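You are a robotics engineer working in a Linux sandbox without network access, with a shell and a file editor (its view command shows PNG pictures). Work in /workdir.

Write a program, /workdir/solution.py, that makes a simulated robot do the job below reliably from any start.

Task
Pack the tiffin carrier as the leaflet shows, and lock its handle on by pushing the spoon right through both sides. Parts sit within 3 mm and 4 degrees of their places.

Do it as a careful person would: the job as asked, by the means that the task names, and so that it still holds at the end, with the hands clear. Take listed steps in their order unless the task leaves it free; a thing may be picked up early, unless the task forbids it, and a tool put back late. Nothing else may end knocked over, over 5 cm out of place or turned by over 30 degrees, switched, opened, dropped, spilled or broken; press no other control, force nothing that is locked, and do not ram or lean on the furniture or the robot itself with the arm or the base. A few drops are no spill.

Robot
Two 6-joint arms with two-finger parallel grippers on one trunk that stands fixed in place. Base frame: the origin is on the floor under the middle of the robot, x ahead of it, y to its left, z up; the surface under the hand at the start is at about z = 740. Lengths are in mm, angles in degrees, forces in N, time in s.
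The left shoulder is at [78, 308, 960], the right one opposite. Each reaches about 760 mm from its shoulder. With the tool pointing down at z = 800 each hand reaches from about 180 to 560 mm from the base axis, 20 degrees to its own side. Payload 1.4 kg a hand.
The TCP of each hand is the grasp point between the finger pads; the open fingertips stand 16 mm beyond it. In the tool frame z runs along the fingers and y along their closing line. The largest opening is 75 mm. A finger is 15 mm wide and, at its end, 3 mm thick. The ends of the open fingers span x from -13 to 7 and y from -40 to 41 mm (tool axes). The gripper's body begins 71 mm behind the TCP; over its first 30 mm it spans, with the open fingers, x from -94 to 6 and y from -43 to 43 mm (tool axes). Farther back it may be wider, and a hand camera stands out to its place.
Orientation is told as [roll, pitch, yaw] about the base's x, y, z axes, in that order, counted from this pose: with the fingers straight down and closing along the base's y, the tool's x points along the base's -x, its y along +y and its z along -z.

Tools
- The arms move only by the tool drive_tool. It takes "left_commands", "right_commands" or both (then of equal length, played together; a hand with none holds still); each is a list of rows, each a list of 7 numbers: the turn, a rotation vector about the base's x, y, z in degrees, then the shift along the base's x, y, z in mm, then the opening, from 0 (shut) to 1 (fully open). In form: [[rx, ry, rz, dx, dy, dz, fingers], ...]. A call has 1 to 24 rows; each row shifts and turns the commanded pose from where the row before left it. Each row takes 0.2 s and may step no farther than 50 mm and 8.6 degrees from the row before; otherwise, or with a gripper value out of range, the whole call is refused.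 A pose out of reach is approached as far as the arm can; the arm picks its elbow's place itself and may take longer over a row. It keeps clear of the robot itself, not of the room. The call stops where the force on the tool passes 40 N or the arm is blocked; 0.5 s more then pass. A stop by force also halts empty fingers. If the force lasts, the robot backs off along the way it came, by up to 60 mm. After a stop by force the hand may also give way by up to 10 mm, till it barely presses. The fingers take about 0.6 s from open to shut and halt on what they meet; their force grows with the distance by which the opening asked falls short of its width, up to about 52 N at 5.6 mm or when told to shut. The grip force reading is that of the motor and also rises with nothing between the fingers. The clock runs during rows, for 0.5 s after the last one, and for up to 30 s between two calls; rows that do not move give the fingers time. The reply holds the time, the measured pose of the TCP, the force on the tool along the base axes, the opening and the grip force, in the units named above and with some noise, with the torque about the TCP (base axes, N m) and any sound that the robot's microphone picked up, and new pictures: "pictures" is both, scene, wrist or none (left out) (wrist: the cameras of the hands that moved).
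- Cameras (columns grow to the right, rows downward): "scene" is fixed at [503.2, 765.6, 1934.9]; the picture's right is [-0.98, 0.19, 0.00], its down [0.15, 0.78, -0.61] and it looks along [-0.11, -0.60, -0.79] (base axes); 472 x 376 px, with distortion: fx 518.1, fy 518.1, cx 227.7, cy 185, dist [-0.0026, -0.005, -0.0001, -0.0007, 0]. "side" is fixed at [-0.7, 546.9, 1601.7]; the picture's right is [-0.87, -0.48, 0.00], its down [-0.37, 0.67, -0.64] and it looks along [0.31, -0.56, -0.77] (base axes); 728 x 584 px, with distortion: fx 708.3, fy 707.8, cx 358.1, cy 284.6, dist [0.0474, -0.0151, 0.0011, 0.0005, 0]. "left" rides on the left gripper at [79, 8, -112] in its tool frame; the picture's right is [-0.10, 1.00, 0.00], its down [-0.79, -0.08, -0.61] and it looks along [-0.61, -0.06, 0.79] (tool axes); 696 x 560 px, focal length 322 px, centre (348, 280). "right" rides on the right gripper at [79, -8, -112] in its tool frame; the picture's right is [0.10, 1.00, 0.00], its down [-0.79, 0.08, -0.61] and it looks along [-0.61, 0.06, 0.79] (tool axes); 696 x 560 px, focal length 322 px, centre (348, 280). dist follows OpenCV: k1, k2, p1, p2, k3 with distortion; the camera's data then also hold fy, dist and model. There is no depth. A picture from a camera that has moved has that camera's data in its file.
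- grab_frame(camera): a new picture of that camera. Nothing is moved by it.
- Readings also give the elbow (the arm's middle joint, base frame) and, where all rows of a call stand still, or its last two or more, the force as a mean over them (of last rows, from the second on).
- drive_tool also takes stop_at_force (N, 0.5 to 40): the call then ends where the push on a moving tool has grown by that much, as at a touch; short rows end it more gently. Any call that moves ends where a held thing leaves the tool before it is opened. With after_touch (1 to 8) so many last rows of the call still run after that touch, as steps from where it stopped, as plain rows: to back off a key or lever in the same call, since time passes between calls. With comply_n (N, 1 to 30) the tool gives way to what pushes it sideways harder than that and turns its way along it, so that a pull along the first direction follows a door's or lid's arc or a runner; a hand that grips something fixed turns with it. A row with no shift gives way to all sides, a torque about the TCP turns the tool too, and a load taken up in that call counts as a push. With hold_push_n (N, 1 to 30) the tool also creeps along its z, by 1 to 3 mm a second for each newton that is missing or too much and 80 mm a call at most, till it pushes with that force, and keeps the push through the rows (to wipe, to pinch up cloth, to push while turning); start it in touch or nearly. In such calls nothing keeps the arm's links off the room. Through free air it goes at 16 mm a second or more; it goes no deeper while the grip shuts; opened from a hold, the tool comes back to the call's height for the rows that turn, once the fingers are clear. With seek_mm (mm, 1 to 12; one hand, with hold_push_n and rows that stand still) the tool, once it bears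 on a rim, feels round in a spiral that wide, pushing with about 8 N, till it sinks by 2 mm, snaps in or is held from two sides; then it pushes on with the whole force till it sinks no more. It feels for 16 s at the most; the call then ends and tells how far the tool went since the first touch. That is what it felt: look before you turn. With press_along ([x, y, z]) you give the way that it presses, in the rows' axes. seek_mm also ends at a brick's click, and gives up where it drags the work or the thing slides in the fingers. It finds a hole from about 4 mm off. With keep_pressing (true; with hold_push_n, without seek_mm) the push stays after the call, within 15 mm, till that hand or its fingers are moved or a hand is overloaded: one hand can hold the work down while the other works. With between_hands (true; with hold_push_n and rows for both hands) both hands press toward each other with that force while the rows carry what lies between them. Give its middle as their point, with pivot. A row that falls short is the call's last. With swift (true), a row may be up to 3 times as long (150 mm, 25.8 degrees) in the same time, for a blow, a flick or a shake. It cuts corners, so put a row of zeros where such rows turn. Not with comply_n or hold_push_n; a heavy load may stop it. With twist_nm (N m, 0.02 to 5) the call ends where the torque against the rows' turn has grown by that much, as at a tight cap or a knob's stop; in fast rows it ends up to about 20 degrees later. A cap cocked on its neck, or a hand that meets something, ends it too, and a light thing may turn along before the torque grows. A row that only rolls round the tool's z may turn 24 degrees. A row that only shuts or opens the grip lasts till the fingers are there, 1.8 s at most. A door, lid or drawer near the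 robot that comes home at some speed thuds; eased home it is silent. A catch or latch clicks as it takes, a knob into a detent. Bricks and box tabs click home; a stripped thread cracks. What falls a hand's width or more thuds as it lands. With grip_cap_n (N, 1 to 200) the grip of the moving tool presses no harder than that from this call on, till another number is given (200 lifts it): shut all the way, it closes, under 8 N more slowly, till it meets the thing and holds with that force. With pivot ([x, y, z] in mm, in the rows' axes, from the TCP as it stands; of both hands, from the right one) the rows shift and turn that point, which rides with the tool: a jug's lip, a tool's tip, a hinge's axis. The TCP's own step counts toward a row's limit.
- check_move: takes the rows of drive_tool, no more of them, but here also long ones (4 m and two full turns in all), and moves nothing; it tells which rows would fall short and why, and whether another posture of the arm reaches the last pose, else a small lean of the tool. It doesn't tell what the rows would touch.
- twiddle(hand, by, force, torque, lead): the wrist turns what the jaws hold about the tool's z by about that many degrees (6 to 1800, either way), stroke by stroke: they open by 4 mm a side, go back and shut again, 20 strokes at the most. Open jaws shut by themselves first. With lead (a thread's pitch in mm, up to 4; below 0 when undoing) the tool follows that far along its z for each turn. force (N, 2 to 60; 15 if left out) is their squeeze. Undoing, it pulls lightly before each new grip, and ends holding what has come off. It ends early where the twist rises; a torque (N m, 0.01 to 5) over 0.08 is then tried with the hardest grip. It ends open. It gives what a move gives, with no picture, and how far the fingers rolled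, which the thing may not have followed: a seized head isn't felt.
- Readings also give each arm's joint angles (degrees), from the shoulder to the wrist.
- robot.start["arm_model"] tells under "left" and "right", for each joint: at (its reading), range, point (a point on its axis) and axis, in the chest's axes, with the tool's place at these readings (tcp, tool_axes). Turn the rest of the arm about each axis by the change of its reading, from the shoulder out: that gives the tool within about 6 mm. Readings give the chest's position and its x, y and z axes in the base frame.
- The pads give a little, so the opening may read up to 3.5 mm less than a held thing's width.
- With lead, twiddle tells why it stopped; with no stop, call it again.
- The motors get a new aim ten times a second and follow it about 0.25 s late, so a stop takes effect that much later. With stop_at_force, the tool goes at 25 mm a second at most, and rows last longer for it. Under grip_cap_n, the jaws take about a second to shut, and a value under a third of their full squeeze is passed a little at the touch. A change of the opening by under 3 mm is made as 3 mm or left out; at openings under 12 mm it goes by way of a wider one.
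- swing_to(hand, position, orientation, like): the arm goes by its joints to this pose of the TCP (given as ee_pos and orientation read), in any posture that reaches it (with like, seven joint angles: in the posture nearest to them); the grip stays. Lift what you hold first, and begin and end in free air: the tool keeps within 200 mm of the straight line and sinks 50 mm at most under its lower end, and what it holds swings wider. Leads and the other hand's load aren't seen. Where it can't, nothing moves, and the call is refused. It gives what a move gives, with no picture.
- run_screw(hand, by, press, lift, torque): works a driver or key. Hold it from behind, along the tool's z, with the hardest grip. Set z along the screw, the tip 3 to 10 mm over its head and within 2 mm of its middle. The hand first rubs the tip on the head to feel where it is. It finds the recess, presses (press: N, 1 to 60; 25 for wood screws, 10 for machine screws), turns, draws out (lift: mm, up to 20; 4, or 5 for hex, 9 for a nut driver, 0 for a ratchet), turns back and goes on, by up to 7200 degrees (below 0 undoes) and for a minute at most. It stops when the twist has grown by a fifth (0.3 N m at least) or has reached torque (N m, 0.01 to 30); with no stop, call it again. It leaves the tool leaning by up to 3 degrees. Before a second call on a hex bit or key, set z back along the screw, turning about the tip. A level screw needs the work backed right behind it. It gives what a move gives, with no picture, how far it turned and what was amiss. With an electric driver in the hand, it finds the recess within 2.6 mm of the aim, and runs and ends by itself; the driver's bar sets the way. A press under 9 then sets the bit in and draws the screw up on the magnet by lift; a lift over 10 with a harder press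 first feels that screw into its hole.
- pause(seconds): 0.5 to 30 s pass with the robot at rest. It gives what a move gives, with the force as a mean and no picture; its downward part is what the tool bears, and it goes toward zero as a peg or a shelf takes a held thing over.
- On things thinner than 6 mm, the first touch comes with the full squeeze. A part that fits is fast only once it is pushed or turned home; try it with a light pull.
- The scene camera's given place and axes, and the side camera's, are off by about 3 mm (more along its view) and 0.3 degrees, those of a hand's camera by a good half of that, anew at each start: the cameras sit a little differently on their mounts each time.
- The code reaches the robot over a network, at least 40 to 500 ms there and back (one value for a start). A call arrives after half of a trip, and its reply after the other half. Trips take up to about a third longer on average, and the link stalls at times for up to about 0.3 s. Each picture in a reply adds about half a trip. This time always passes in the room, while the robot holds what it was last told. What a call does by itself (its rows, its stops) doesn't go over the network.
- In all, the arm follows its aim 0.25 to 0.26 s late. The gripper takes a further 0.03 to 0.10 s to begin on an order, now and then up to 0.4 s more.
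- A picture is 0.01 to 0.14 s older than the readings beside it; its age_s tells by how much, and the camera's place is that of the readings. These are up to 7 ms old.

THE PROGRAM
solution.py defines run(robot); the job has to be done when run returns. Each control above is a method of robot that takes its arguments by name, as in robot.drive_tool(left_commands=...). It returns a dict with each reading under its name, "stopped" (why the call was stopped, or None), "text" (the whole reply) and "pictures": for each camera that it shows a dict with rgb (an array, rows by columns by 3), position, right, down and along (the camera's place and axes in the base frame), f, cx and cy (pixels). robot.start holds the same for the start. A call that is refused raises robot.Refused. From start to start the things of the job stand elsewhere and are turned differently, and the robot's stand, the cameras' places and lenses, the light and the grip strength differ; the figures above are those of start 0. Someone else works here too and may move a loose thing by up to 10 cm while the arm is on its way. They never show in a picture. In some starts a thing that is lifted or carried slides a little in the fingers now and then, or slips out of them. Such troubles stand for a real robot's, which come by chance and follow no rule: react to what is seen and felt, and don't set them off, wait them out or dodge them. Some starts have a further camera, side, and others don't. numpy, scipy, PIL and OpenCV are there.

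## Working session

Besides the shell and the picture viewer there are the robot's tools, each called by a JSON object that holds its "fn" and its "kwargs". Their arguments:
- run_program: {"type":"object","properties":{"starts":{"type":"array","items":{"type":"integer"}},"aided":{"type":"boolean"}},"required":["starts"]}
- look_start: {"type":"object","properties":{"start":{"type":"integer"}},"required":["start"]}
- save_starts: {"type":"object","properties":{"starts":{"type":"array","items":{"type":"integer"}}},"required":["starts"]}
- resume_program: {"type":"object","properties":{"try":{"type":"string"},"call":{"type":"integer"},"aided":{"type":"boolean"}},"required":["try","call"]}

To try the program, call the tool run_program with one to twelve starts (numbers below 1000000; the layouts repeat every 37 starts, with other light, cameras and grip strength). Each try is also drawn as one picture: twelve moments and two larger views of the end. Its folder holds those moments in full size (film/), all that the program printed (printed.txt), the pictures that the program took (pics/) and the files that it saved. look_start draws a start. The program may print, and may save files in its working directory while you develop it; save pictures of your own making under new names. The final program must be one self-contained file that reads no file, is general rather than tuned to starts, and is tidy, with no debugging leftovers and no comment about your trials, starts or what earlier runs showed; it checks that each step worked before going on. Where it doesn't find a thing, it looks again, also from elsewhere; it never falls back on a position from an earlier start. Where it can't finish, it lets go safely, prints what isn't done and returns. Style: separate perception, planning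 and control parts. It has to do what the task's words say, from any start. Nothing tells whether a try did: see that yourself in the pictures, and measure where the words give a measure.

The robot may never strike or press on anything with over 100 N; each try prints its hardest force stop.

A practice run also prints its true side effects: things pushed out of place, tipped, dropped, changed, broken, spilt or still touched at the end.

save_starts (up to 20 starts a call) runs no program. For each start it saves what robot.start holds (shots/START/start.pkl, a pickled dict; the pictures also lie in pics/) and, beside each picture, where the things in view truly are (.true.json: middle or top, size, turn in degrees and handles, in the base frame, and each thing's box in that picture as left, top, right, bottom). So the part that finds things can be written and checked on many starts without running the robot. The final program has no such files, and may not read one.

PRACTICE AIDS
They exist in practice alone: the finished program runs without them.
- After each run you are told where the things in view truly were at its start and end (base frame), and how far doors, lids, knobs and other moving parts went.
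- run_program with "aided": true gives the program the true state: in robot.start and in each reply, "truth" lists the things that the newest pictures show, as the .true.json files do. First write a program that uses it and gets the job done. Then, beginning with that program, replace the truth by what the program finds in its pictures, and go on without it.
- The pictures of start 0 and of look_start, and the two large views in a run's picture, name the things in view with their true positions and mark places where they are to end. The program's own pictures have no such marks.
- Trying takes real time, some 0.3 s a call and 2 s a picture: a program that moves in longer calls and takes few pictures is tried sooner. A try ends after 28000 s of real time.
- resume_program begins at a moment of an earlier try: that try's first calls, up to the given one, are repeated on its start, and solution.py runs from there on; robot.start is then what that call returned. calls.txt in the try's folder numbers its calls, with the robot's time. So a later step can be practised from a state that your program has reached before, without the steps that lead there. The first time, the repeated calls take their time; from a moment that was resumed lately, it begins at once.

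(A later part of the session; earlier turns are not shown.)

```bash
cd /workdir && wc -l src/* && cat src/10_geometry* src/20_shapes*
```

```text
  250 src/10_geometry.py
  174 src/20_shapes.py
  204 src/30_estimate.py
  478 src/40_vision.py
  410 src/50_planning.py
  160 src/60_hand.py
  183 src/65_moves.py
  180 src/70_job.py
 2039 total
"""Packs the tiffin carrier and locks its handle on with the spoon.

Perception fits outline models of the parts to the hand cameras' pictures; one
Kalman filter holds the places of the parts and the errors of both arms.
Planning searches for grasps and paths that are in reach and clear of the room.
Control drives the soft arms along them and checks each step by sight.

Lengths are in mm and angles in degrees. Poses are 4 x 4 matrices. A twist is
a small turn and shift [rx, ry, rz, dx, dy, dz], with the turn in radians.
"""
import collections
import contextlib
import functools
import itertools
import math

import cv2
import numpy as np
from scipy.linalg import block_diag
from scipy.ndimage import gaussian_filter
from scipy.spatial import ConvexHull, cKDTree
from scipy.spatial.transform import Rotation

# =============================================================================
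# Geometry
# =============================================================================

DEG = np.pi / 180
UP = np.array([0.0, 0.0, 1.0])
FINGERS_DOWN = np.diag([-1.0, 1.0, -1.0, 1.0])


def pose(shift=(0, 0, 0), turn=(0, 0, 0)):
    """The pose with this origin and this rotation vector."""
    result = np.eye(4)
    result[:3, :3] = cv2.Rodrigues(np.asarray(turn, float) * DEG)[0]
    result[:3, 3] = shift
    return result


def yawed(angle):
    return pose(turn=(0, 0, angle))


def shifted(place, shift):
    """The pose moved along the base axes."""
    result = place.copy()
    result[..., :3, 3] += shift
    return result


def inverse(place):
    result = np.eye(4)
    result[:3, :3] = place[:3, :3].T
    result[:3, 3] = -place[:3, 3] @ place[:3, :3]
    return result


def apply(place, points):
    return np.asarray(points, float) @ place[:3, :3].T + place[:3, 3]


def turn_of(matrix):
    return Rotation.from_matrix(matrix[:3, :3]).as_rotvec() / DEG


def yaw_of(place):
    return np.arctan2(place[1, 0], place[0, 0]) / DEG


def tilt_of(place):
    return np.arccos(np.clip(place[2, 2], -1, 1)) / DEG


def unit(vectors):
    return vectors / (np.linalg.norm(vectors, axis=-1, keepdims=True) + 1e-12)


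def twisted(twist):
    return pose(twist[3:], twist[:3] / DEG)


def adjoint(place):
    """Takes a twist in the pose's own axes to the same twist in its parent's."""
    result = np.zeros((6, 6))
    result[:3, :3] = result[3:, 3:] = place[:3, :3]
    x, y, z = place[:3, 3]
    result[3:, :3] = np.array([[0, -z, y], [z, 0, -x], [-y, x, 0]]) @ place[:3, :3]
    return result


def spread(tilt, yaw, level, height):
    """Standard deviations of a twist."""
    return np.array([tilt * DEG, tilt * DEG, yaw * DEG, level, level, height])


def between(start, end, step, turn_step=5.0):
    """Evenly spaced poses on the straight way from start to end, without start."""
    shift = end[:3, 3] - start[:3, 3]
    turn = turn_of(end[:3, :3] @ start[:3, :3].T)
    count = int(max(np.linalg.norm(shift) / step, np.linalg.norm(turn) / turn_step)) + 1
    shares = np.arange(1, count + 1)[:, None] / count
    result = np.tile(np.eye(4), (count, 1, 1))
    result[:, :3, :3] = Rotation.from_rotvec(shares * turn * DEG).as_matrix() @ start[:3, :3]
    result[:, :3, 3] = start[:3, 3] + shares * shift
    return result


class Hull:
    """A convex solid."""

    def __init__(self, corners):
        self.corners = np.array(corners, float)
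        self.planes = np.unique(ConvexHull(self.corners).equations.round(5), axis=0)

    def distance(self, points):
        return (points @ self.planes[:, :3].T + self.planes[:, 3]).max(axis=-1)

    def hides(self, eye, points, margin):
        """Whether the solid, grown by margin, lies between the eye and each point."""
        at_eye = self.planes[:, :3] @ eye + self.planes[:, 3] - margin
        rate = (points - eye) @ self.planes[:, :3].T + 1e-9
        share = -at_eye / rate
        enters = np.where(rate < 0, share, 0).max(axis=1)
        leaves = np.where(rate > 0, share, 1).min(axis=1)
        return np.maximum(enters, 0) < np.minimum(leaves, 1)


class Box(Hull):
    def __init__(self, xs, ys, zs):
        super().__init__(list(itertools.product(xs, ys, zs)))
        self.middle = self.corners.mean(axis=0)
        self.half = np.ptp(self.corners, axis=0) / 2

    def distance(self, points):
        out = np.abs(points - self.middle) - self.half
        return np.linalg.norm(np.maximum(out, 0), axis=-1) + np.minimum(out.max(axis=-1), 0)


class Tube:
    """A round wall about the z axis, or a full cylinder where inner is 0."""

    def __init__(self, inner, outer, bottom, top):
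        self.inner, self.outer = inner or -outer, outer
        self.bottom, self.top = bottom, top
        self.corners = np.array(list(itertools.product(*[(-outer, outer)] * 2, (bottom, top))))

    def distance(self, points):
        radius, z = np.hypot(points[..., 0], points[..., 1]), points[..., 2]
        across = np.maximum(self.inner - radius, radius - self.outer)
        along = np.maximum(self.bottom - z, z - self.top)
        return (np.hypot(np.maximum(across, 0), np.maximum(along, 0))
                + np.minimum(np.maximum(across, along), 0))

    def hides(self, eye, points, margin):
        ray = points - eye + 1e-9
        levels = np.array([[self.bottom - margin], [self.top + margin]])
        first, last = np.sort(np.clip((levels - eye[2]) / ray[:, 2], 0, 1), axis=0)
        nearest = np.clip(-(ray[:, :2] @ eye[:2]) / (ray[:, :2] ** 2).sum(axis=1), first, last)
        radii = [np.linalg.norm(eye[:2] + s[:, None] * ray[:, :2], axis=1)
                 for s in (first, last, nearest)]
        return ((first < last) & (radii[2] < self.outer + margin)
                & (np.maximum(radii[0], radii[1]) > self.inner - margin))


class Balls:
    def __init__(self, middles, radius):
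        self.tree, self.radius = cKDTree(middles), radius
        self.corners = np.vstack([middles - radius, middles + radius])

    def distance(self, points):
        return self.tree.query(points)[0] - self.radius


class Chain:
    """The kinematics of one arm: a swivel, three parallel joints, and a wrist of two."""

    JOINTS = [0, 1, 3, 4, 5, 6]
    LINK_MASSES = np.array([1.4, 1.0, 0.45, 0.4, 0.7])
    BALL_RADIUS = 42.0

    def __init__(self, model, chest):
        self.points = np.array(model["point"])[self.JOINTS] + chest
        self.axes = unit(np.array(model["axis"])[self.JOINTS])
        self.limits = np.array(model["range"])[self.JOINTS]
        self.zero = np.array(model["at"])[self.JOINTS]
        self.tool = pose(np.array(model["tcp"]) + chest, turn_of(np.array(model["tool_axes"]).T))
        # Restate the model in the square posture: upper arm up, forearm ahead, tool down.
        square = np.array([0.0, 0.0, 90.0, 90.0, 90.0, 0.0])
        self.tool, self.points, self.axes = self.forward(square)
        self.zero = square
        self.wrist = np.r_[self.points[5, :2], self.points[4, 2]]
        self.senses = np.sign(self.axes.sum(axis=1))
        # In the arm's plane, a link is the complex number: height + i * reach.
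        self.links = np.diff(np.vstack([self.points[:4], self.wrist]), axis=0) @ [1j, 0, 1]

    def forward(self, joints):
        """The tool's pose, and a point on each joint's axis with its direction."""
        moved, points, axes = np.eye(4), [], []
        for point, axis, angle in zip(self.points, self.axes, joints - self.zero):
            points.append(apply(moved, point))
            axes.append(moved[:3, :3] @ axis)
            turn = pose(turn=axis * angle)
            turn[:3, 3] = point - turn[:3, :3] @ point
            moved = moved @ turn
        return moved @ self.tool, np.array(points), np.array(axes)

    def weight_torques(self, joints, load=0.0, load_at=(0, 0, 0)):
        """The torques (N m) that the arm's weight and a load (kg) put on the joints."""
        tool, points, axes = self.forward(joints)
        middles = np.array([points[1:3].mean(axis=0), points[2:4].mean(axis=0), points[4],
                            points[5], points[5] + 40 * tool[:3, 2], apply(tool, load_at)])
        weights = -9.81e-3 * np.r_[self.LINK_MASSES, load][:, None] * UP
        return np.array([axes[j] @ np.cross(middles - points[j], weights)[max(j - 1, 0):].sum(0)
                         for j in range(6)])

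    def solve(self, tools, errors=0.0):
        """Joint angles for a stack of tool poses, and how far each posture is from a limit."""
        turns = tools[:, :3, :3]
        wrist = tools[:, :3, 3] + turns @ apply(inverse(self.tool), self.wrist) - self.points[0]
        swivel = np.arctan2(wrist[:, 1], wrist[:, 0])
        ahead = np.c_[np.cos(swivel), np.sin(swivel), 0 * swivel]
        aside = np.cross(UP, ahead)
        fingers = turns[:, :, 2]
        lean = np.arcsin(np.clip((fingers * aside).sum(axis=1), -1, 1))
        pitch = np.arctan2((fingers * ahead).sum(axis=1), -fingers[:, 2])
        roll = np.arctan2((turns[:, :, 0] * aside).sum(axis=1),
                          (turns[:, :, 1] * aside).sum(axis=1))
        shoulder, upper, fore, hand = self.links
        span = (wrist[:, 2] + 1j * np.hypot(wrist[:, 0], wrist[:, 1])
                - shoulder - hand * np.exp(-1j * pitch))
        cosine = (abs(span) ** 2 - abs(upper) ** 2 - abs(fore) ** 2) / (2 * abs(upper * fore))
        bend = np.arccos(np.clip(cosine, -1, 1))
        second = np.angle(span / (abs(upper) + abs(fore) * np.exp(1j * bend)) / upper)
        third = bend - np.angle(fore / upper)
        angles = np.c_[swivel, second, third, -pitch - second - third, lean, -roll] / DEG
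        joints = self.zero + angles * self.senses
        least, greatest = self.limits.T + errors
        room = np.minimum(joints - least, greatest - joints).min(axis=1)
        return joints, np.minimum(room, (abs(upper) + abs(fore) - abs(span) - 2) / 3)

    def balls(self, joints):
        """For a stack of joint angles, the middles of balls that cover forearm and wrist."""
        angles = (joints - self.zero) * self.senses * DEG
        turns = np.exp(1j * np.cumsum(angles[:, 1:4], axis=1))
        elbow, bend, wrist = (self.links[0] + np.cumsum(self.links[1:] * turns, axis=1)).T
        flat = np.array([*np.linspace(elbow, bend, 6), wrist, wrist + 68j * turns[:, 2]]).T
        return self.points[0] + np.stack([flat.imag * np.cos(angles[:, :1]),
                                          flat.imag * np.sin(angles[:, :1]), flat.real], axis=-1)


# =============================================================================
# The shapes of the parts and of the gripper
# =============================================================================

TABLE_TOP = 740.0


def ring(radius, z, ridge=0.0, count=48):
    """Outline samples: rows of a point, its tangent, and the width of a bright ridge or 0."""
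    angles = np.linspace(0, 2 * np.pi, count, endpoint=False)
    cos, sin, ones = np.cos(angles), np.sin(angles), np.ones(count)
    return np.c_[radius * cos, radius * sin, z * ones, -sin, cos, 0 * ones, ridge * ones]


def lines(corners, spacing=5.0, closed=False):
    """Outline samples along the straight lines through these corners."""
    corners = np.array(list(corners) + list(corners[:1]) * closed, float)
    samples = []
    for start, end in zip(corners[:-1], corners[1:]):
        count = max(2, round(np.linalg.norm(end - start) / spacing))
        samples += [np.r_[start + (end - start) * (k + 0.5) / count, unit(end - start), 0]
                    for k in range(count)]
    return np.array(samples)


def moved(samples, place):
    return np.c_[apply(place, samples[:, :3]), samples[:, 3:6] @ place[:3, :3].T, samples[:, 6]]


def mirrored(samples, axis):
    signs = np.ones(7)
    signs[[axis, axis + 3]] = -1
    return np.vstack([samples, samples * signs])


def both_ends(xs, ys, zs):
    return [Box(xs, ys, zs), Box(-np.array(xs), ys, zs)]


def disc(inner, outer, z):
    return np.vstack([ring(radius, z, count=count)
                      for radius, count in zip(np.linspace(inner, outer, 3), (5, 9, 16))])


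class Shape:
    """A kind of thing in its own axes: z up from the middle of its foot, x along its length.

    Its patches are pairs of a colour and the points where that colour shows. Its symmetry
    is the least turn that leaves it the same, or 0 if it is round. Its lies are the pairs of
    a height and a pitch at which it may be found on the table.
    """

    def __init__(self, outline, solids, patches, radius, symmetry=0, lies=((0, 0),)):
        self.outline, self.solids = np.vstack(outline), solids
        self.patches = [(colour, points[:, :3]) for colour, points in patches]
        self.radius, self.symmetry = radius, symmetry
        self.lies = [pose(UP * height, (0, pitch, 0)) for height, pitch in lies]
        self.points = np.vstack([self.outline[::3, :3], self.outline[::3, :3] * (1, 1, 0)])


TIN_WALL, TIN_PITCH, TIN_FLOOR = 51.6, 39.0, 7.0
FRAME_FLOOR, HANDLE_SEAT, SPOON_SEAT, FRAME_HEIGHT = 8.0, 179.5, 187.0, 212.0
REST_HEIGHT = 16.0


def tin(food=None):
    rim, wall = ring(TIN_WALL, 43.1, 2.4, 72), Tube(51, 52.4, 4, 43)
    if not food:
        return Shape([rim, ring(52.7, 43), ring(50.5, 42.9), ring(51, 5.2)],
                     [wall, Tube(0, 50, 0, 4.5)],
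                     [("steel", disc(6, 45, 44.5)), ("no steel", ring(61, 44.5, count=24))], 53)
    return Shape([rim, ring(52.2, 16.4, count=32), ring(52.2, 29, count=32)],
                 [wall, Tube(0, 50, 0, 24)],
                 [(food, disc(6, 45, 44.5)), ("no " + food, ring(61, 44.5, count=24))], 53)


def cup(food):
    return Shape([ring(20.15, 25.3, 2, 32), ring(21.2, 25.3, count=32), ring(20.6, 0.6, count=32)],
                 [Tube(19.4, 20.8, 0, 25), Tube(0, 20, 0, 20)],
                 [(food, disc(3, 15, 26.5)), ("no " + food, ring(27, 26.5, count=24))], 21)


LID = Shape([ring(52.9, 6.3, count=72), ring(10, 25, count=20), ring(11, 10.4, count=20)],
            [Tube(0, 52.5, 0, 6), Tube(0, 25, 0, 9), Tube(0, 10.4, 0, 25.2)],
            [("black", disc(1, 6, 26)), ("steel", disc(28, 46, 10)),
             ("no steel", ring(62, 7, count=24))], 53)
UPRIGHT = np.vstack([
    mirrored(lines([(58, 12, 12), (58, 12, 170)], 14), 1),
    mirrored(lines([(55, 12, 12), (55, 12, 205)], 14), 1),
    lines([(58, -12, 170), (58, -12, 206), (57.6, -8, 212),
           (57.6, 8, 212), (58, 12, 206), (58, 12, 170)], 5),
    lines([(55.4, -8, 212), (55.4, 8, 212)]), lines([(58, -10, 206), (58, 10, 206)]),
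    lines([(58, -7.5, 191), (58, -7.5, 198), (58, 7.5, 198), (58, 7.5, 191)], 4, True)])
FRAME = Shape(
    [ring(56.8, 12), ring(50.3, 7.5), mirrored(UPRIGHT, 0)],
    [Tube(0, 57, 0, 7), Tube(51, 57, 0, 12)] + both_ends((55, 58), (-12, 12), (0, 211)),
    [("steel", disc(6, 48, 12.5)), ("no steel", ring(66, 12.5, count=24))], 57, 180)
HANDLE_END = np.vstack([
    lines([(62, -16, 0), (62, -16, 35), (62, 16, 35), (62, 16, 0)], 5, True),
    lines([(62, -7.5, 11.5), (62, -7.5, 18.5), (62, 7.5, 18.5), (62, 7.5, 11.5)], 3, True),
    lines([(62, -16, 32.4), (62, 16, 32.4)], 8),
    mirrored(lines([(62, 16, 0), (51.5, 16, 0), (51.5, 16, 32.5)]), 1),
    lines([(45, -6.9, 35), (45, -6.9, 66.3), (45, 6.9, 66.3), (45, 6.9, 35)], 5, True)])
HANDLE = Shape(
    [mirrored(lines([(-62, 16, 35), (62, 16, 35)], 7), 1), mirrored(HANDLE_END, 0),
     mirrored(lines([(-38, 6.6, 68.7), (38, 6.6, 68.7)], 7), 1),
     mirrored(lines([(-38, 6.6, 55), (38, 6.6, 55)], 7), 1)],
    [Box((-62, 62), (-16, 16), (32.5, 35)), Box((-42, 42), (-6.6, 6.6), (55, 68.7))]
    + both_ends((51.5, 62), (-16, 16), (0, 35)) + both_ends((42, 45), (-6.9, 6.9), (33, 66.3)),
    [("black", lines([(-38, 0, 69), (38, 0, 69)])),
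     ("no black", mirrored(lines([(-38, 22, 69), (38, 22, 69)], 10), 1)),
     ("steel", mirrored(lines([(-58, 10, 35.5), (58, 10, 35.5)], 10), 1))], 30, 180)
SPOON = Shape(
    [mirrored(lines([(45, 5.9, 6), (-79, 5.9, 6)]), 1),
     lines([(-79, -5.9, 6), (-91, -2, 5.7), (-91, 2, 5.7), (-79, 5.9, 6)], 2),
     lines(ring(1, 8, count=20)[:, :3] * (22.1, 15.6, 1) + (69, 0, 0), closed=True)],
    [Box((-91, 47), (-5.9, 5.9), (4, 6.3)), Box((53, 85), (-11, 11), (0, 7.5))],
    [("steel", lines([(-80, 0, 7), (45, 0, 7)], 10)),
     ("no steel", mirrored(lines([(-80, 13, 7), (30, 13, 7)], 15), 1)),
     ("steel", disc(3, 10, 8)[:, :3] + (69, 0, 0)),
     ("no steel", ring(28, 8, count=12)[:, :3] + (69, 0, 0))], 0, 360,
    [(REST_HEIGHT, 0), (-1.5, -1.4), (10, 8), (21, 18), (9, -8)])
REST = Shape(
    [mirrored(lines([(-60, 17.7, 4.3), (60, 17.7, 4.3)], 8), 1),
     mirrored(lines([(45, -18, 20), (45, 18, 20), (55, 18, 20), (55, -18, 20)], 4, True), 0)],
    [Box((-60, 60), (-18, 18), (0, 4))] + both_ends((45, 55), (-18, 18), (0, 20)),
    [("wood", mirrored(lines([(-54, 14, 5), (54, 14, 5)], 9), 1)),
     ("wood", mirrored(mirrored(lines([(50, 9, 20.5), (50, 17, 20.5)], 2), 0), 1))], 0, 180)
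LEAFLET = Shape(
    [lines([(-210, 38, 265), (-210, -96, 4.5), (210, -96, 4.5), (210, 38, 265)], 12)],
    [Hull([(x, y, z) for x in (-210, 210) for y, z in ((-96, 0), (96, 0), (38, 265))])],
    [("steel", lines([(-200, -91, 16), (200, -91, 16)], 20)),
     ("no steel", lines([(-200, -108, 0), (200, -108, 0)], 20)),
     ("steel", mirrored(lines([(200, -91, 16), (200, -70, 58)], 10), 0)),
     ("no steel", mirrored(lines([(222, -96, 0), (222, -86, 20)]), 0))], 0, 360)

SHAPES = {"rice tin": tin("yellow"), "bean tin": tin("red"), "spinach tin": tin("green"),
          "lid": LID, "empty tin": tin(), "frame": FRAME, "pickle cup": cup("red"),
          "curd cup": cup("steel"), "handle": HANDLE, "rest": REST, "spoon": SPOON,
          "leaflet": LEAFLET}

# A finger's cross-sections in the tool's axes: z, least x, greatest x, thickness.
FINGER_SECTIONS = [(16, -5, 6, 2), (0, -20, 6, 5), (-20, -39, 6, 11), (-32, -50, 6, 17),
                   (-43, -65, 6, 23), (-52, -95, 6, 27), (-66, -95, 6, 27)]
HAND_SOLIDS = [Box((-97, 6), (-43, 43), (-90, -66)), Box((-94, -15), (-29, 29), (-106, -90)),
               Box((-73, -15), (-29, 29), (-175, -106))]
CAMERA_SOLIDS = [Box((-16, 75), (-12, 12), (-126, -114)), Box((72, 100), (-21, 21), (-135, -106))]
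TRUNK_SOLIDS = [Box((-130, 173), (-435, 435), (790, 869)), Box((-110, -30), (-38, 38), (860, 1900))]
SHOULDER_SOLIDS = [Tube(0, 46, -60, 0), Tube(0, 64, 0, 90)]


@functools.lru_cache(maxsize=None)
def finger_solids(opening):
    return [Hull([(x, side * (opening / 2 + y), z) for z, least, greatest, thickness in pair
                  for x in (least, greatest) for y in (0, thickness)])
            for side in (-1, 1) for pair in zip(FINGER_SECTIONS[:-1], FINGER_SECTIONS[1:])]


@functools.lru_cache(maxsize=None)
def hand_balls(opening):
    """Rows of a middle and a radius that cover the gripper, with more to spare farther back."""
    sections, balls = np.array(FINGER_SECTIONS[::-1]).T, []
    for z in (16, 10, 3, -5, -14, -23, -32, -42, -52):
        least, greatest, thickness = (np.interp(z, sections[0], row) for row in sections[1:])
        balls += [(x, side * (opening / 2 + y), z, 0) for side in (-1, 1) for y in (0, thickness)
                  for x in np.linspace(least, greatest, 2 + int((greatest - least) / 18))]
    balls += [(x, y, -78, 11) for x in np.linspace(-88, -3, 6) for y in np.linspace(-34, 34, 5)]
    balls += [(-44, 0, z, 28) for z in (-105, -125, -145)] + [(-84, 0, -98, 12)]
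    balls += [(x, 0, -120, 10) for x in range(0, 75, 15)] + [(86, y, -120, 17) for y in (-8, 8)]
    balls = np.array(balls, float)
    balls[:, 3] += 1 + 0.03 * np.linalg.norm(balls[:, :3] - (0, 0, 16), axis=1)
    return balls
```

```bash
cd /workdir && cat src/60_hand* src/65_moves*
```

```text
# =============================================================================
# Control: one hand
# =============================================================================

PARKED = {"left": ((270, 330, 985), 0, 5), "right": ((260, -300, 985), 0, 5)}


class Hand:
    """Brings one soft arm to true poses, against the friction in its joints."""

    COMPLIANCE = np.array([0.72, 0.72, 0.72, 5.7, 5.7, 5.7])
    FRICTION = np.array([0.28, 0.4, 0.35, 0.55, 0.5, 0.4])
    USUAL_BIAS = np.array([0, 0.1, 0.15, -0.1, 0, 0])
    FULL_OPENING = 75.0

    def __init__(self, robot, scene, side):
        self.robot, self.scene, self.side, self.arm = robot, scene, side, scene.arms[side]
        self.opening = robot.start[side + "_gripper_width"]
        self.bias = self.USUAL_BIAS

    def sag(self, joints):
        """How far the joints would rest from their commands if they had no friction."""
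        arm, torques = self.arm, self.arm.chain.weight_torques
        return self.bias + self.COMPLIANCE * (torques(joints, arm.load, arm.load_at) - torques(joints))

    def friction(self, joints):
        torques = self.arm.chain.weight_torques(joints, self.arm.load, self.arm.load_at)
        return self.FRICTION + 0.05 * abs(torques)

    def shakes(self, count):
        """Offsets for so many joint commands, which swing just beyond the friction and fade out."""
        sizes = np.r_[np.minimum(0.9 + 0.1 * np.arange(count - 1), 1.8)[::-1], 0]
        return np.outer(sizes * np.resize([1, -1], count)[::-1],
                        self.friction(self.arm.joints) * [1, 1, -1, 1, 1, 1])

    def play(self, commands, **options):
        """Plays a list of joint commands; tells whether they ran to their end."""
        rows, last = [], self.arm.chain.forward(self.arm.command)[0]
        for before, command in zip([self.arm.command, *commands], commands):
            for joints in np.linspace(before, command, 2 + int(abs(command - before).max() / 8))[1:]:
                for tool in between(last, self.arm.chain.forward(joints)[0], 48, 8.4):
                    rows.append([*turn_of(tool @ inverse(last)), *(tool - last)[:3, 3],
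                                 min(self.opening / self.FULL_OPENING, 1)])
                    last = tool
        self.arm.command = commands[-1]
        for part in np.array_split(rows, math.ceil(len(rows) / 24)):
            reply = self.robot.drive_tool(**{self.side + "_commands": part.tolist()}, **options)
            self.arm.read(reply)
            if "left the tool" in reply["text"]:
                self.arm.load = 0
            if reply["stopped"] or "out of reach" in reply["text"]:
                return False
        return True

    def drive(self, commands, **options):
        """Plays joint commands. After a stop, a rattle shows where the command has got to."""
        if not self.play(commands, **options):
            self.arm.command = self.arm.joints
            self.play(self.arm.joints + self.shakes(11))
            self.arm.command = self.arm.joints - self.sag(self.arm.joints)
            raise Trouble(f"the {self.side} arm stopped short")

    def trace(self, tools):
        """Moves through true poses, each joint's command leading by what its friction takes."""
        path = self.arm.readings_at(np.array(tools))
        ways = np.tanh(np.diff(path, axis=0, prepend=[self.arm.joints]) / 0.03)
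        commands = [joints - self.sag(joints) + way * self.friction(joints)
                    for joints, way in zip(path, ways)]
        self.drive(commands + commands[-1:])

    def follow(self, tools):
        """Moves through true poses, and a little way back if something holds the hand up."""
        way = [self.arm.place, *tools]
        self.trace(tools)
        if self.miss(tools[-1]) > 20:
            misses = [self.miss(tool) for tool in way]
            way_back = way[np.argmin(misses)::-1]
            self.trace([tool for tool in way_back if self.miss(tool) < min(misses) + 60])
            raise Trouble(f"something is in the way of the {self.side} hand")

    def slide(self, goal, step=12.0):
        self.follow(between(self.arm.place, goal, step, 3.0))

    def travel(self, goal, opening=None):
        """Moves along a clear route; an opening that is given is set where there is room for it."""
        space = Workspace(self.scene, self.side)
        if opening not in (None, self.opening):
            if not space.frees_fingers(self.arm.place, self.arm.opening, opening):
                roomy = space.frees_fingers(goal, self.arm.opening, opening)
                self.travel(goal if roomy else grasp(*PARKED[self.side]))
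            self.set_fingers(opening)
        balls = [load_balls(thing, inverse(thing.place) @ self.arm.place)
                 for thing in self.scene.things.values() if thing.holder == self.side]
        balls.append(hand_balls(round(self.arm.opening)))
        self.bias = 0.7 * self.bias + 0.3 * self.USUAL_BIAS
        self.follow(Route(space, self.arm.place, goal, np.vstack(balls)).poses())

    def visit(self, tip, heading, tilt):
        """Travels to a place above the table; a thing in the hand stays level."""
        goal = grasp(tip, heading, tilt)
        if self.arm.load:
            across = self.arm.place[:3, 1]
            goal[:3, :3] = (yawed(heading + np.arctan2(*across[:2]) / DEG) @ self.arm.place)[:3, :3]
        self.travel(goal, None if self.arm.load else self.FULL_OPENING)

    def rattle(self, goal):
        """Makes a short, slow move with rattling commands, which free the joints."""
        start, joints = self.arm.readings_at(np.array([self.arm.place, goal]))
        steps = min(int(self.miss(goal)) + 1, 15)
        path = np.r_[np.linspace(start, joints, steps + 1)[1:], [joints] * min(12, 24 - steps)]
        self.drive(path - self.sag(joints) + self.shakes(len(path)))
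        return self.arm.joints + self.scene.belief.mean[self.arm.play] * self.arm.pull - joints

    def miss(self, goal, point=(0, 0, 0)):
        """How far a point (tool axes) is from where it would be with the tool at its goal."""
        return math.dist(apply(goal, point), apply(self.arm.place, point))

    def ease(self, goal, point=(0, 0, 0), tolerance=1.0):
        """Brings a point (tool axes) exactly to its goal, in free air."""
        bias = self.bias
        for _ in range(4):
            self.bias = self.bias + 0.6 * np.clip(self.rattle(goal), -1, 1)
            if self.miss(goal, point) < tolerance:
                return
        if self.miss(goal, point) > tolerance + 4:
            self.bias = bias
            raise Trouble(f"something holds the {self.side} hand back")

    def mend(self, goal):
        """Eases the tool to its goal if the last move has left it well off."""
        if self.miss(goal) > 3.5:
            self.ease(goal, tolerance=2)

    def set_fingers(self, opening, **options):
        self.opening = opening
        self.drive([self.arm.command] * 2, **options)

    def picture(self):
        data = self.robot.grab_frame(camera=self.side)["pictures"][self.side]
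        return self.scene.picture(self.side, data)

    def look(self, *wanted):
        """Takes a picture; unless hidden, these things have to show where they are thought to be."""
        picture = self.picture()
        merits = self.scene.observe(picture)
        for thing in wanted:
            if isinstance(thing.parent, Thing) and (merits[thing.name] or 1) < 0.55:
                merits.update(self.scene.follow(picture, thing))
            seen = [merits.get(part.name) for part in self.scene.stack(thing)]
            if max(filter(None, seen), default=1) < LIKELY:
                if not thing.holder:
                    thing.lose()
                raise Trouble(f"the {thing.name} is not where it was")
        return merits

    def turn_to(self, thing, outline, direction, angle):
        """Goes where the camera sees this outline of a thing, at that angle from a line."""
        self.travel(plan_view(self.scene, self.side, thing, outline, direction, angle), self.FULL_OPENING)


# =============================================================================
# Control: picking a thing up and putting it in its place
# =============================================================================


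def pick(hand, thing, plan):
    hold = HOLDS[thing.name]

    def tool(distance):
        return backed_off(thing.place @ plan.spin @ plan.grip, distance)

    opening = hold.loose if thing.parent else hold.wide
    hand.travel(tool(55), opening)
    hand.look(thing)
    try:
        hand.slide(tool(22))
        hand.look(thing)
        hand.mend(tool(22))
        hand.slide(tool(0), 8)
        hand.look(thing)
        hand.ease(tool(0))
        hand.set_fingers(0)
        if not hold.fits(hand.arm.opening):
            hand.set_fingers(opening)
            raise Trouble(f"the fingers missed the {thing.name}")
    except Trouble:
        hand.slide(backed_off(hand.arm.place, 35))
        thing.doubt(spread(0, 3, 3, 0))
        raise
    thing.turn(plan.spin)
    hand.scene.gripped(thing, hand.arm, plan.grip)
    hand.arm.load = sum(HOLDS[part.name].mass for part in hand.scene.stack(thing))
    hand.arm.load_at = apply(thing.local, UP * 15)
    if not plan.target.entered_by(thing):
        hand.slide(shifted(hand.arm.place, UP * 26))
        hand.look(thing)


class Placing:
    """Lowers a held thing onto its target. Offsets from the target are in the target's axes."""

    POINT = (0, 0, 0)

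    def __init__(self, hand, other_hand, thing, plan):
        self.hand, self.other_hand, self.watched = hand, other_hand, False
        self.thing, self.target, self.way, self.yaw = thing, plan.target, plan.way, plan.yaw
        self.slant = 0

    def tool(self, offset):
        place = self.target.place(offset) @ pose(turn=(0, self.slant, 0)) @ yawed(self.yaw)
        return place @ inverse(self.thing.local)

    def offset(self):
        return apply(inverse(self.target.place()) @ self.thing.place, self.POINT) - self.POINT

    def look(self, *wanted):
        if self.target.frame:
            self.target.frame.doubt(spread(0, 0.3, 0.3, 0))
        self.thing.doubt((0.1 if self.watched else 0.04) * SLIDE, about=self.hand.arm.place)
        if self.watched:
            self.other_hand.look()
        return self.hand.look(*wanted)

    def watch(self):
        """Has the other hand's camera watch the top of the frame from the side, if it can."""
        frame = self.target.frame
        with contextlib.suppress(Trouble):
            self.other_hand.turn_to(frame, FRAME.outline[FRAME.outline[:, 2] > 180], frame.place[:3, 1], 0)
            self.watched = True

    def slide(self, offset):
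        self.hand.slide(self.tool(offset), 6)
        self.look()

    def creep(self, offset):
        self.hand.rattle(self.tool(offset))
        return self.look()

    def line_up(self, offset):
        for _ in range(3):
            if math.dist(self.offset(), offset) > 1:
                self.hand.ease(self.tool(offset), apply(self.thing.local, self.POINT), 0.9)
                self.look()

    def run(self):
        if not self.target.entered_by(self.thing):
            self.bring_near()
        elif not self.thing.shape.symmetry:
            self.yaw = yaw_of(inverse(self.target.place()) @ self.thing.place)
        self.bring_home()
        self.let_go()

    def bring_near(self):
        self.hand.travel(self.tool(self.way[0]))
        self.look(self.thing, self.target.frame or self.thing)
        self.hand.ease(self.tool(self.way[0]), tolerance=3)
        for offset in self.way[1:]:
            self.slide(offset)

    def bring_home(self):
        self.slide(UP * 9)
        self.hand.ease(self.tool(UP * 7), self.thing.local[:3, 3], 1.2)
        for _ in range(3 if self.target.frame else 1):
            self.creep(UP * 0.3)
            if np.linalg.norm(self.offset() * (1, 1, 0.6)) < 1.1:
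                break

    def let_go(self):
        self.thing.attach(self.target.frame)
        self.hand.set_fingers(HOLDS[self.thing.name].loose)
        self.hand.arm.load = 0
        self.hand.slide(backed_off(self.hand.arm.place, 45), 7)
        self.thing.doubt(spread(2, 2, 1, 1.5))
        if self.target.frame:
            self.target.frame.doubt(spread(0, 1, 1, 0))
        self.hand.look()


class SlippingOn(Placing):
    """Hooks one of the handle's sleeves over its upright, draws it close, and lowers the other."""

    CLEAR = FRAME_HEIGHT - HANDLE_SEAT

    def bring_home(self):
        if self.offset()[2] > self.CLEAR - 5:
            self.watch()
            self.enter()
        self.slide(UP * 8)
        self.creep(UP * 0)

    def enter(self):
        for draw in (1.5, 2.5, 0.5):
            self.slant = 3.5
            self.slide((2, 0, self.CLEAR + 9))
            self.line_up((2, 0, self.CLEAR + 7))
            self.hand.rattle(self.tool((2, 0, self.CLEAR)))
            self.creep((-draw, 0, self.CLEAR - 0.5))
            self.slant = 0
            self.creep((-draw, 0, self.CLEAR - 10))
            if self.offset()[2] < self.CLEAR - 7:
                return
        raise Trouble("the handle does not go over the uprights")


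class Threading(Placing):
    """Pushes the spoon through the slots of both sides, lining its tip up before each."""

    POINT = (-91, 0, 5.2)
    # The offsets at which the tip comes to each side, and how high it goes to clear the slots.
    SIDES, RISE = (136, 22), 2.3

    def bring_home(self):
        self.watch()
        self.look()
        for side in self.SIDES:
            if self.offset()[0] > side - 10:
                for distance in np.arange(side + 7, self.offset()[0] - 10, 19)[::-1]:
                    if not self.push((distance, 0, self.RISE)):
                        raise Trouble("the spoon sticks in the slot")
                self.enter(side)
        for _ in range(3):
            self.creep(UP * 0.5)
            if abs(self.offset()[0]) < 0.8:
                break

    def push(self, offset):
        """Creeps on; tells whether the spoon got there and left the carrier standing as it was."""
        stand = self.target.place()[:2, 3]
        merits = self.creep(offset)
        return (self.offset()[0] < offset[0] + 4 and (merits["handle"] or 1) > 0.4
                and math.dist(stand, self.target.place()[:2, 3]) < 3)

    def enter(self, side):
        for aside, rise in ((0, 0), (0, -1.5), (0, 1.5), (1, 0), (-1, 0)):
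            self.line_up((side + 3, aside, self.RISE + rise))
            before = self.hand.arm.place
            if self.push((side - 13, aside, self.RISE + rise)):
                return
            self.hand.rattle(before)
            self.look(self.target.frame)
        raise Trouble("the spoon does not go into the slot")
```

```bash
cd /workdir && cat src/70_job*
```

```text
# =============================================================================
# Control: the job
# =============================================================================

LOOKOUTS = {"right": [((250, -290, 984), 0, 3), ((403, -290, 984), -5, 12), ((332, -127, 984), 55, 15)],
            "left": [((256, 120, 984), -5, 5), ((404, 150, 984), 0, 15), ((342, 66, 984), -60, 15)]}
ATTEMPTS = 10
OTHER = {"left": "right", "right": "left"}


class Job:
    def __init__(self, robot):
        self.scene = Scene(robot.start)
        self.things, self.frame = self.scene.things, self.scene.things["frame"]
        self.hands = {side: Hand(robot, self.scene, side) for side in self.scene.arms}
        self.targets = packing_targets(self.things)
        self.to_do = list(self.targets)

    def hand(self, side):
        """That hand, with the other one parked out of its way."""
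        other = self.hands[OTHER[side]]
        if math.dist(other.arm.place[:3, 3], PARKED[other.side][0]) > 60:
            other.visit(*PARKED[other.side])
        return self.hands[side]

    def survey(self):
        scene, pictures = self.scene, []
        self.hands["left"].slide(grasp(*PARKED["left"]), 35)
        for side, lookouts in LOOKOUTS.items():
            hand = self.hands[side]
            for lookout in lookouts:
                hand.follow(between(hand.arm.place, grasp(*lookout), 30, 6))
                pictures.append(hand.picture())
                scene.take_bearings(pictures[-1])
            hand.follow(between(hand.arm.place, grasp(*PARKED[side]), 30, 6))
        scene.measure_table(pictures)
        for thing in self.things.values():
            if not thing.found:
                scene.search(pictures, thing)

    def find(self, things):
        """Looks for these missing things from the lookouts, the nearer hand's first."""
        pictures, last = [], things[0].place[:3, 3]
        for side in sorted(LOOKOUTS, key=lambda side: math.dist(PARKED[side][0], last)):
            for lookout in LOOKOUTS[side]:
                if any(thing.missing for thing in things):
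                    with contextlib.suppress(Trouble):
                        self.hand(side).visit(*lookout)
                        pictures.append(self.hands[side].picture())
                        self.scene.take_bearings(pictures[-1])
            for thing in things:
                if thing.missing and pictures:
                    self.scene.search(pictures, thing)

    def inspect(self, thing):
        """Takes a close look at a thing with the nearer hand, from a new direction."""
        hand = min(self.hands.values(), key=lambda hand: math.dist(hand.arm.place[:3, 3], thing.place[:3, 3]))
        hand.turn_to(thing, thing.shape.outline, (thing.place - hand.arm.camera.place)[:3, 3], 35)
        thing.doubt(spread(1, 1, 1, 0.5))
        hand.look(thing)

    def sits(self, thing, tolerance):
        """Looks whether a thing that has been packed lies level and at its place."""
        self.inspect(thing)
        target = self.targets[thing.name]
        error = inverse(target.place()) @ thing.place
        if abs(error[2, 3]) > 3 or tilt_of(error) > (1.6 if thing.shape.radius > 50 else 3.5):
            return False
        if not thing.shape.symmetry:
            self.scene.settled(thing, target.offset[2])
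        return math.dist(target.place()[:2, 3], thing.place[:2, 3]) < tolerance

    def check_grip(self, thing):
        """Draws a held thing back out of the frame, or notes that it has left the fingers."""
        hand, target = self.hands[thing.holder], self.targets.get(thing.name)
        entered = target and target.entered_by(thing)
        if HOLDS[thing.name].fits(hand.arm.opening):
            if entered:
                hand.slide(shifted(hand.arm.place, target.way_out(thing)), 3)
            return
        hand.arm.load = 0
        if entered:
            thing.attach(self.frame)
            thing.local[2, 3] = target.offset[2]
            thing.doubt(spread(3, 3, 3, 2))
        else:
            thing.lose()

    def take_stock(self, thing):
        """Makes sure where the thing and the frame are, and finds whatever has gone missing."""
        if thing.holder:
            self.check_grip(thing)
        missing = [other for other in map(self.things.get, HOLDS) if other.missing]
        if missing:
            self.find(missing)
        for needed in (self.frame, thing):
            if needed.missing:
                raise Trouble(f"the {needed.name} is nowhere to be seen")

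    def carry(self, thing, target):
        """Brings a thing to its target, or a stage nearer."""
        if not thing.holder:
            plan = plan_carry(self.scene, thing, target)
            pick(self.hand(plan.side), thing, plan)
        self.put(thing, plan_carry(self.scene, thing, target))

    def put(self, thing, plan):
        kinds = {"handle": SlippingOn, "spoon": Threading} if plan.target.frame else {}
        kinds.get(thing.name, Placing)(self.hand(plan.side), self.hands[OTHER[plan.side]], thing, plan).run()
        if not plan.target.frame and thing.shape is not SPOON and tilt_of(thing.place) < 5:
            self.scene.settled(thing)

    def set_aside(self, thing):
        self.put(thing, plan_aside(self.scene, thing))

    def arrange(self):
        """Stands the frame where the right hand can do the last steps, making room if need be."""
        move = None
        for _ in range(ATTEMPTS):
            with retrying():
                self.take_stock(move[0] if move else self.frame)
                if not (move and move[0].holder):
                    move = plan_stand(self.scene)
                if not move:
                    return
                self.carry(*move)

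    def pack(self, thing):
        """Puts a thing in its place. If that fails twice with one grip, it is gripped anew."""
        retries = 0
        for tolerance in np.linspace(1.6, 2.6, ATTEMPTS):
            with retrying():
                self.take_stock(thing)
                if thing.parent is self.frame and self.sits(thing, tolerance):
                    return
                retries = retries + 1 if thing.holder else 0
                if retries > 1:
                    self.set_aside(thing)
                self.carry(thing, self.targets[thing.name])
        raise Trouble(f"the {thing.name} would not go into its place")

    def work(self):
        self.survey()
        for name in self.targets:
            if len(self.scene.stack()) < 3:
                self.arrange()
            self.pack(self.things[name])
            self.to_do.remove(name)

    def clear_away(self):
        """Sets down whatever is still held, and takes both hands out of the way."""
        for thing in 3 * list(self.things.values()):
            with contextlib.suppress(Trouble):
                if thing.holder:
                    self.check_grip(thing)
                if thing.holder:
                    self.set_aside(thing)
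        for hand in self.hands.values():
            with contextlib.suppress(Trouble):
                hand.visit(*PARKED[hand.side])


@contextlib.contextmanager
def retrying():
    try:
        yield
    except Trouble as trouble:
        print(f"Trying again: {trouble}.")


def run(robot):
    job = Job(robot)
    try:
        job.work()
        print("The carrier is packed and its handle is locked on.")
    except Trouble as trouble:
        print(f"Stopped: {trouble}. Not done: {', '.join(job.to_do)}.")
    job.clear_away()
```

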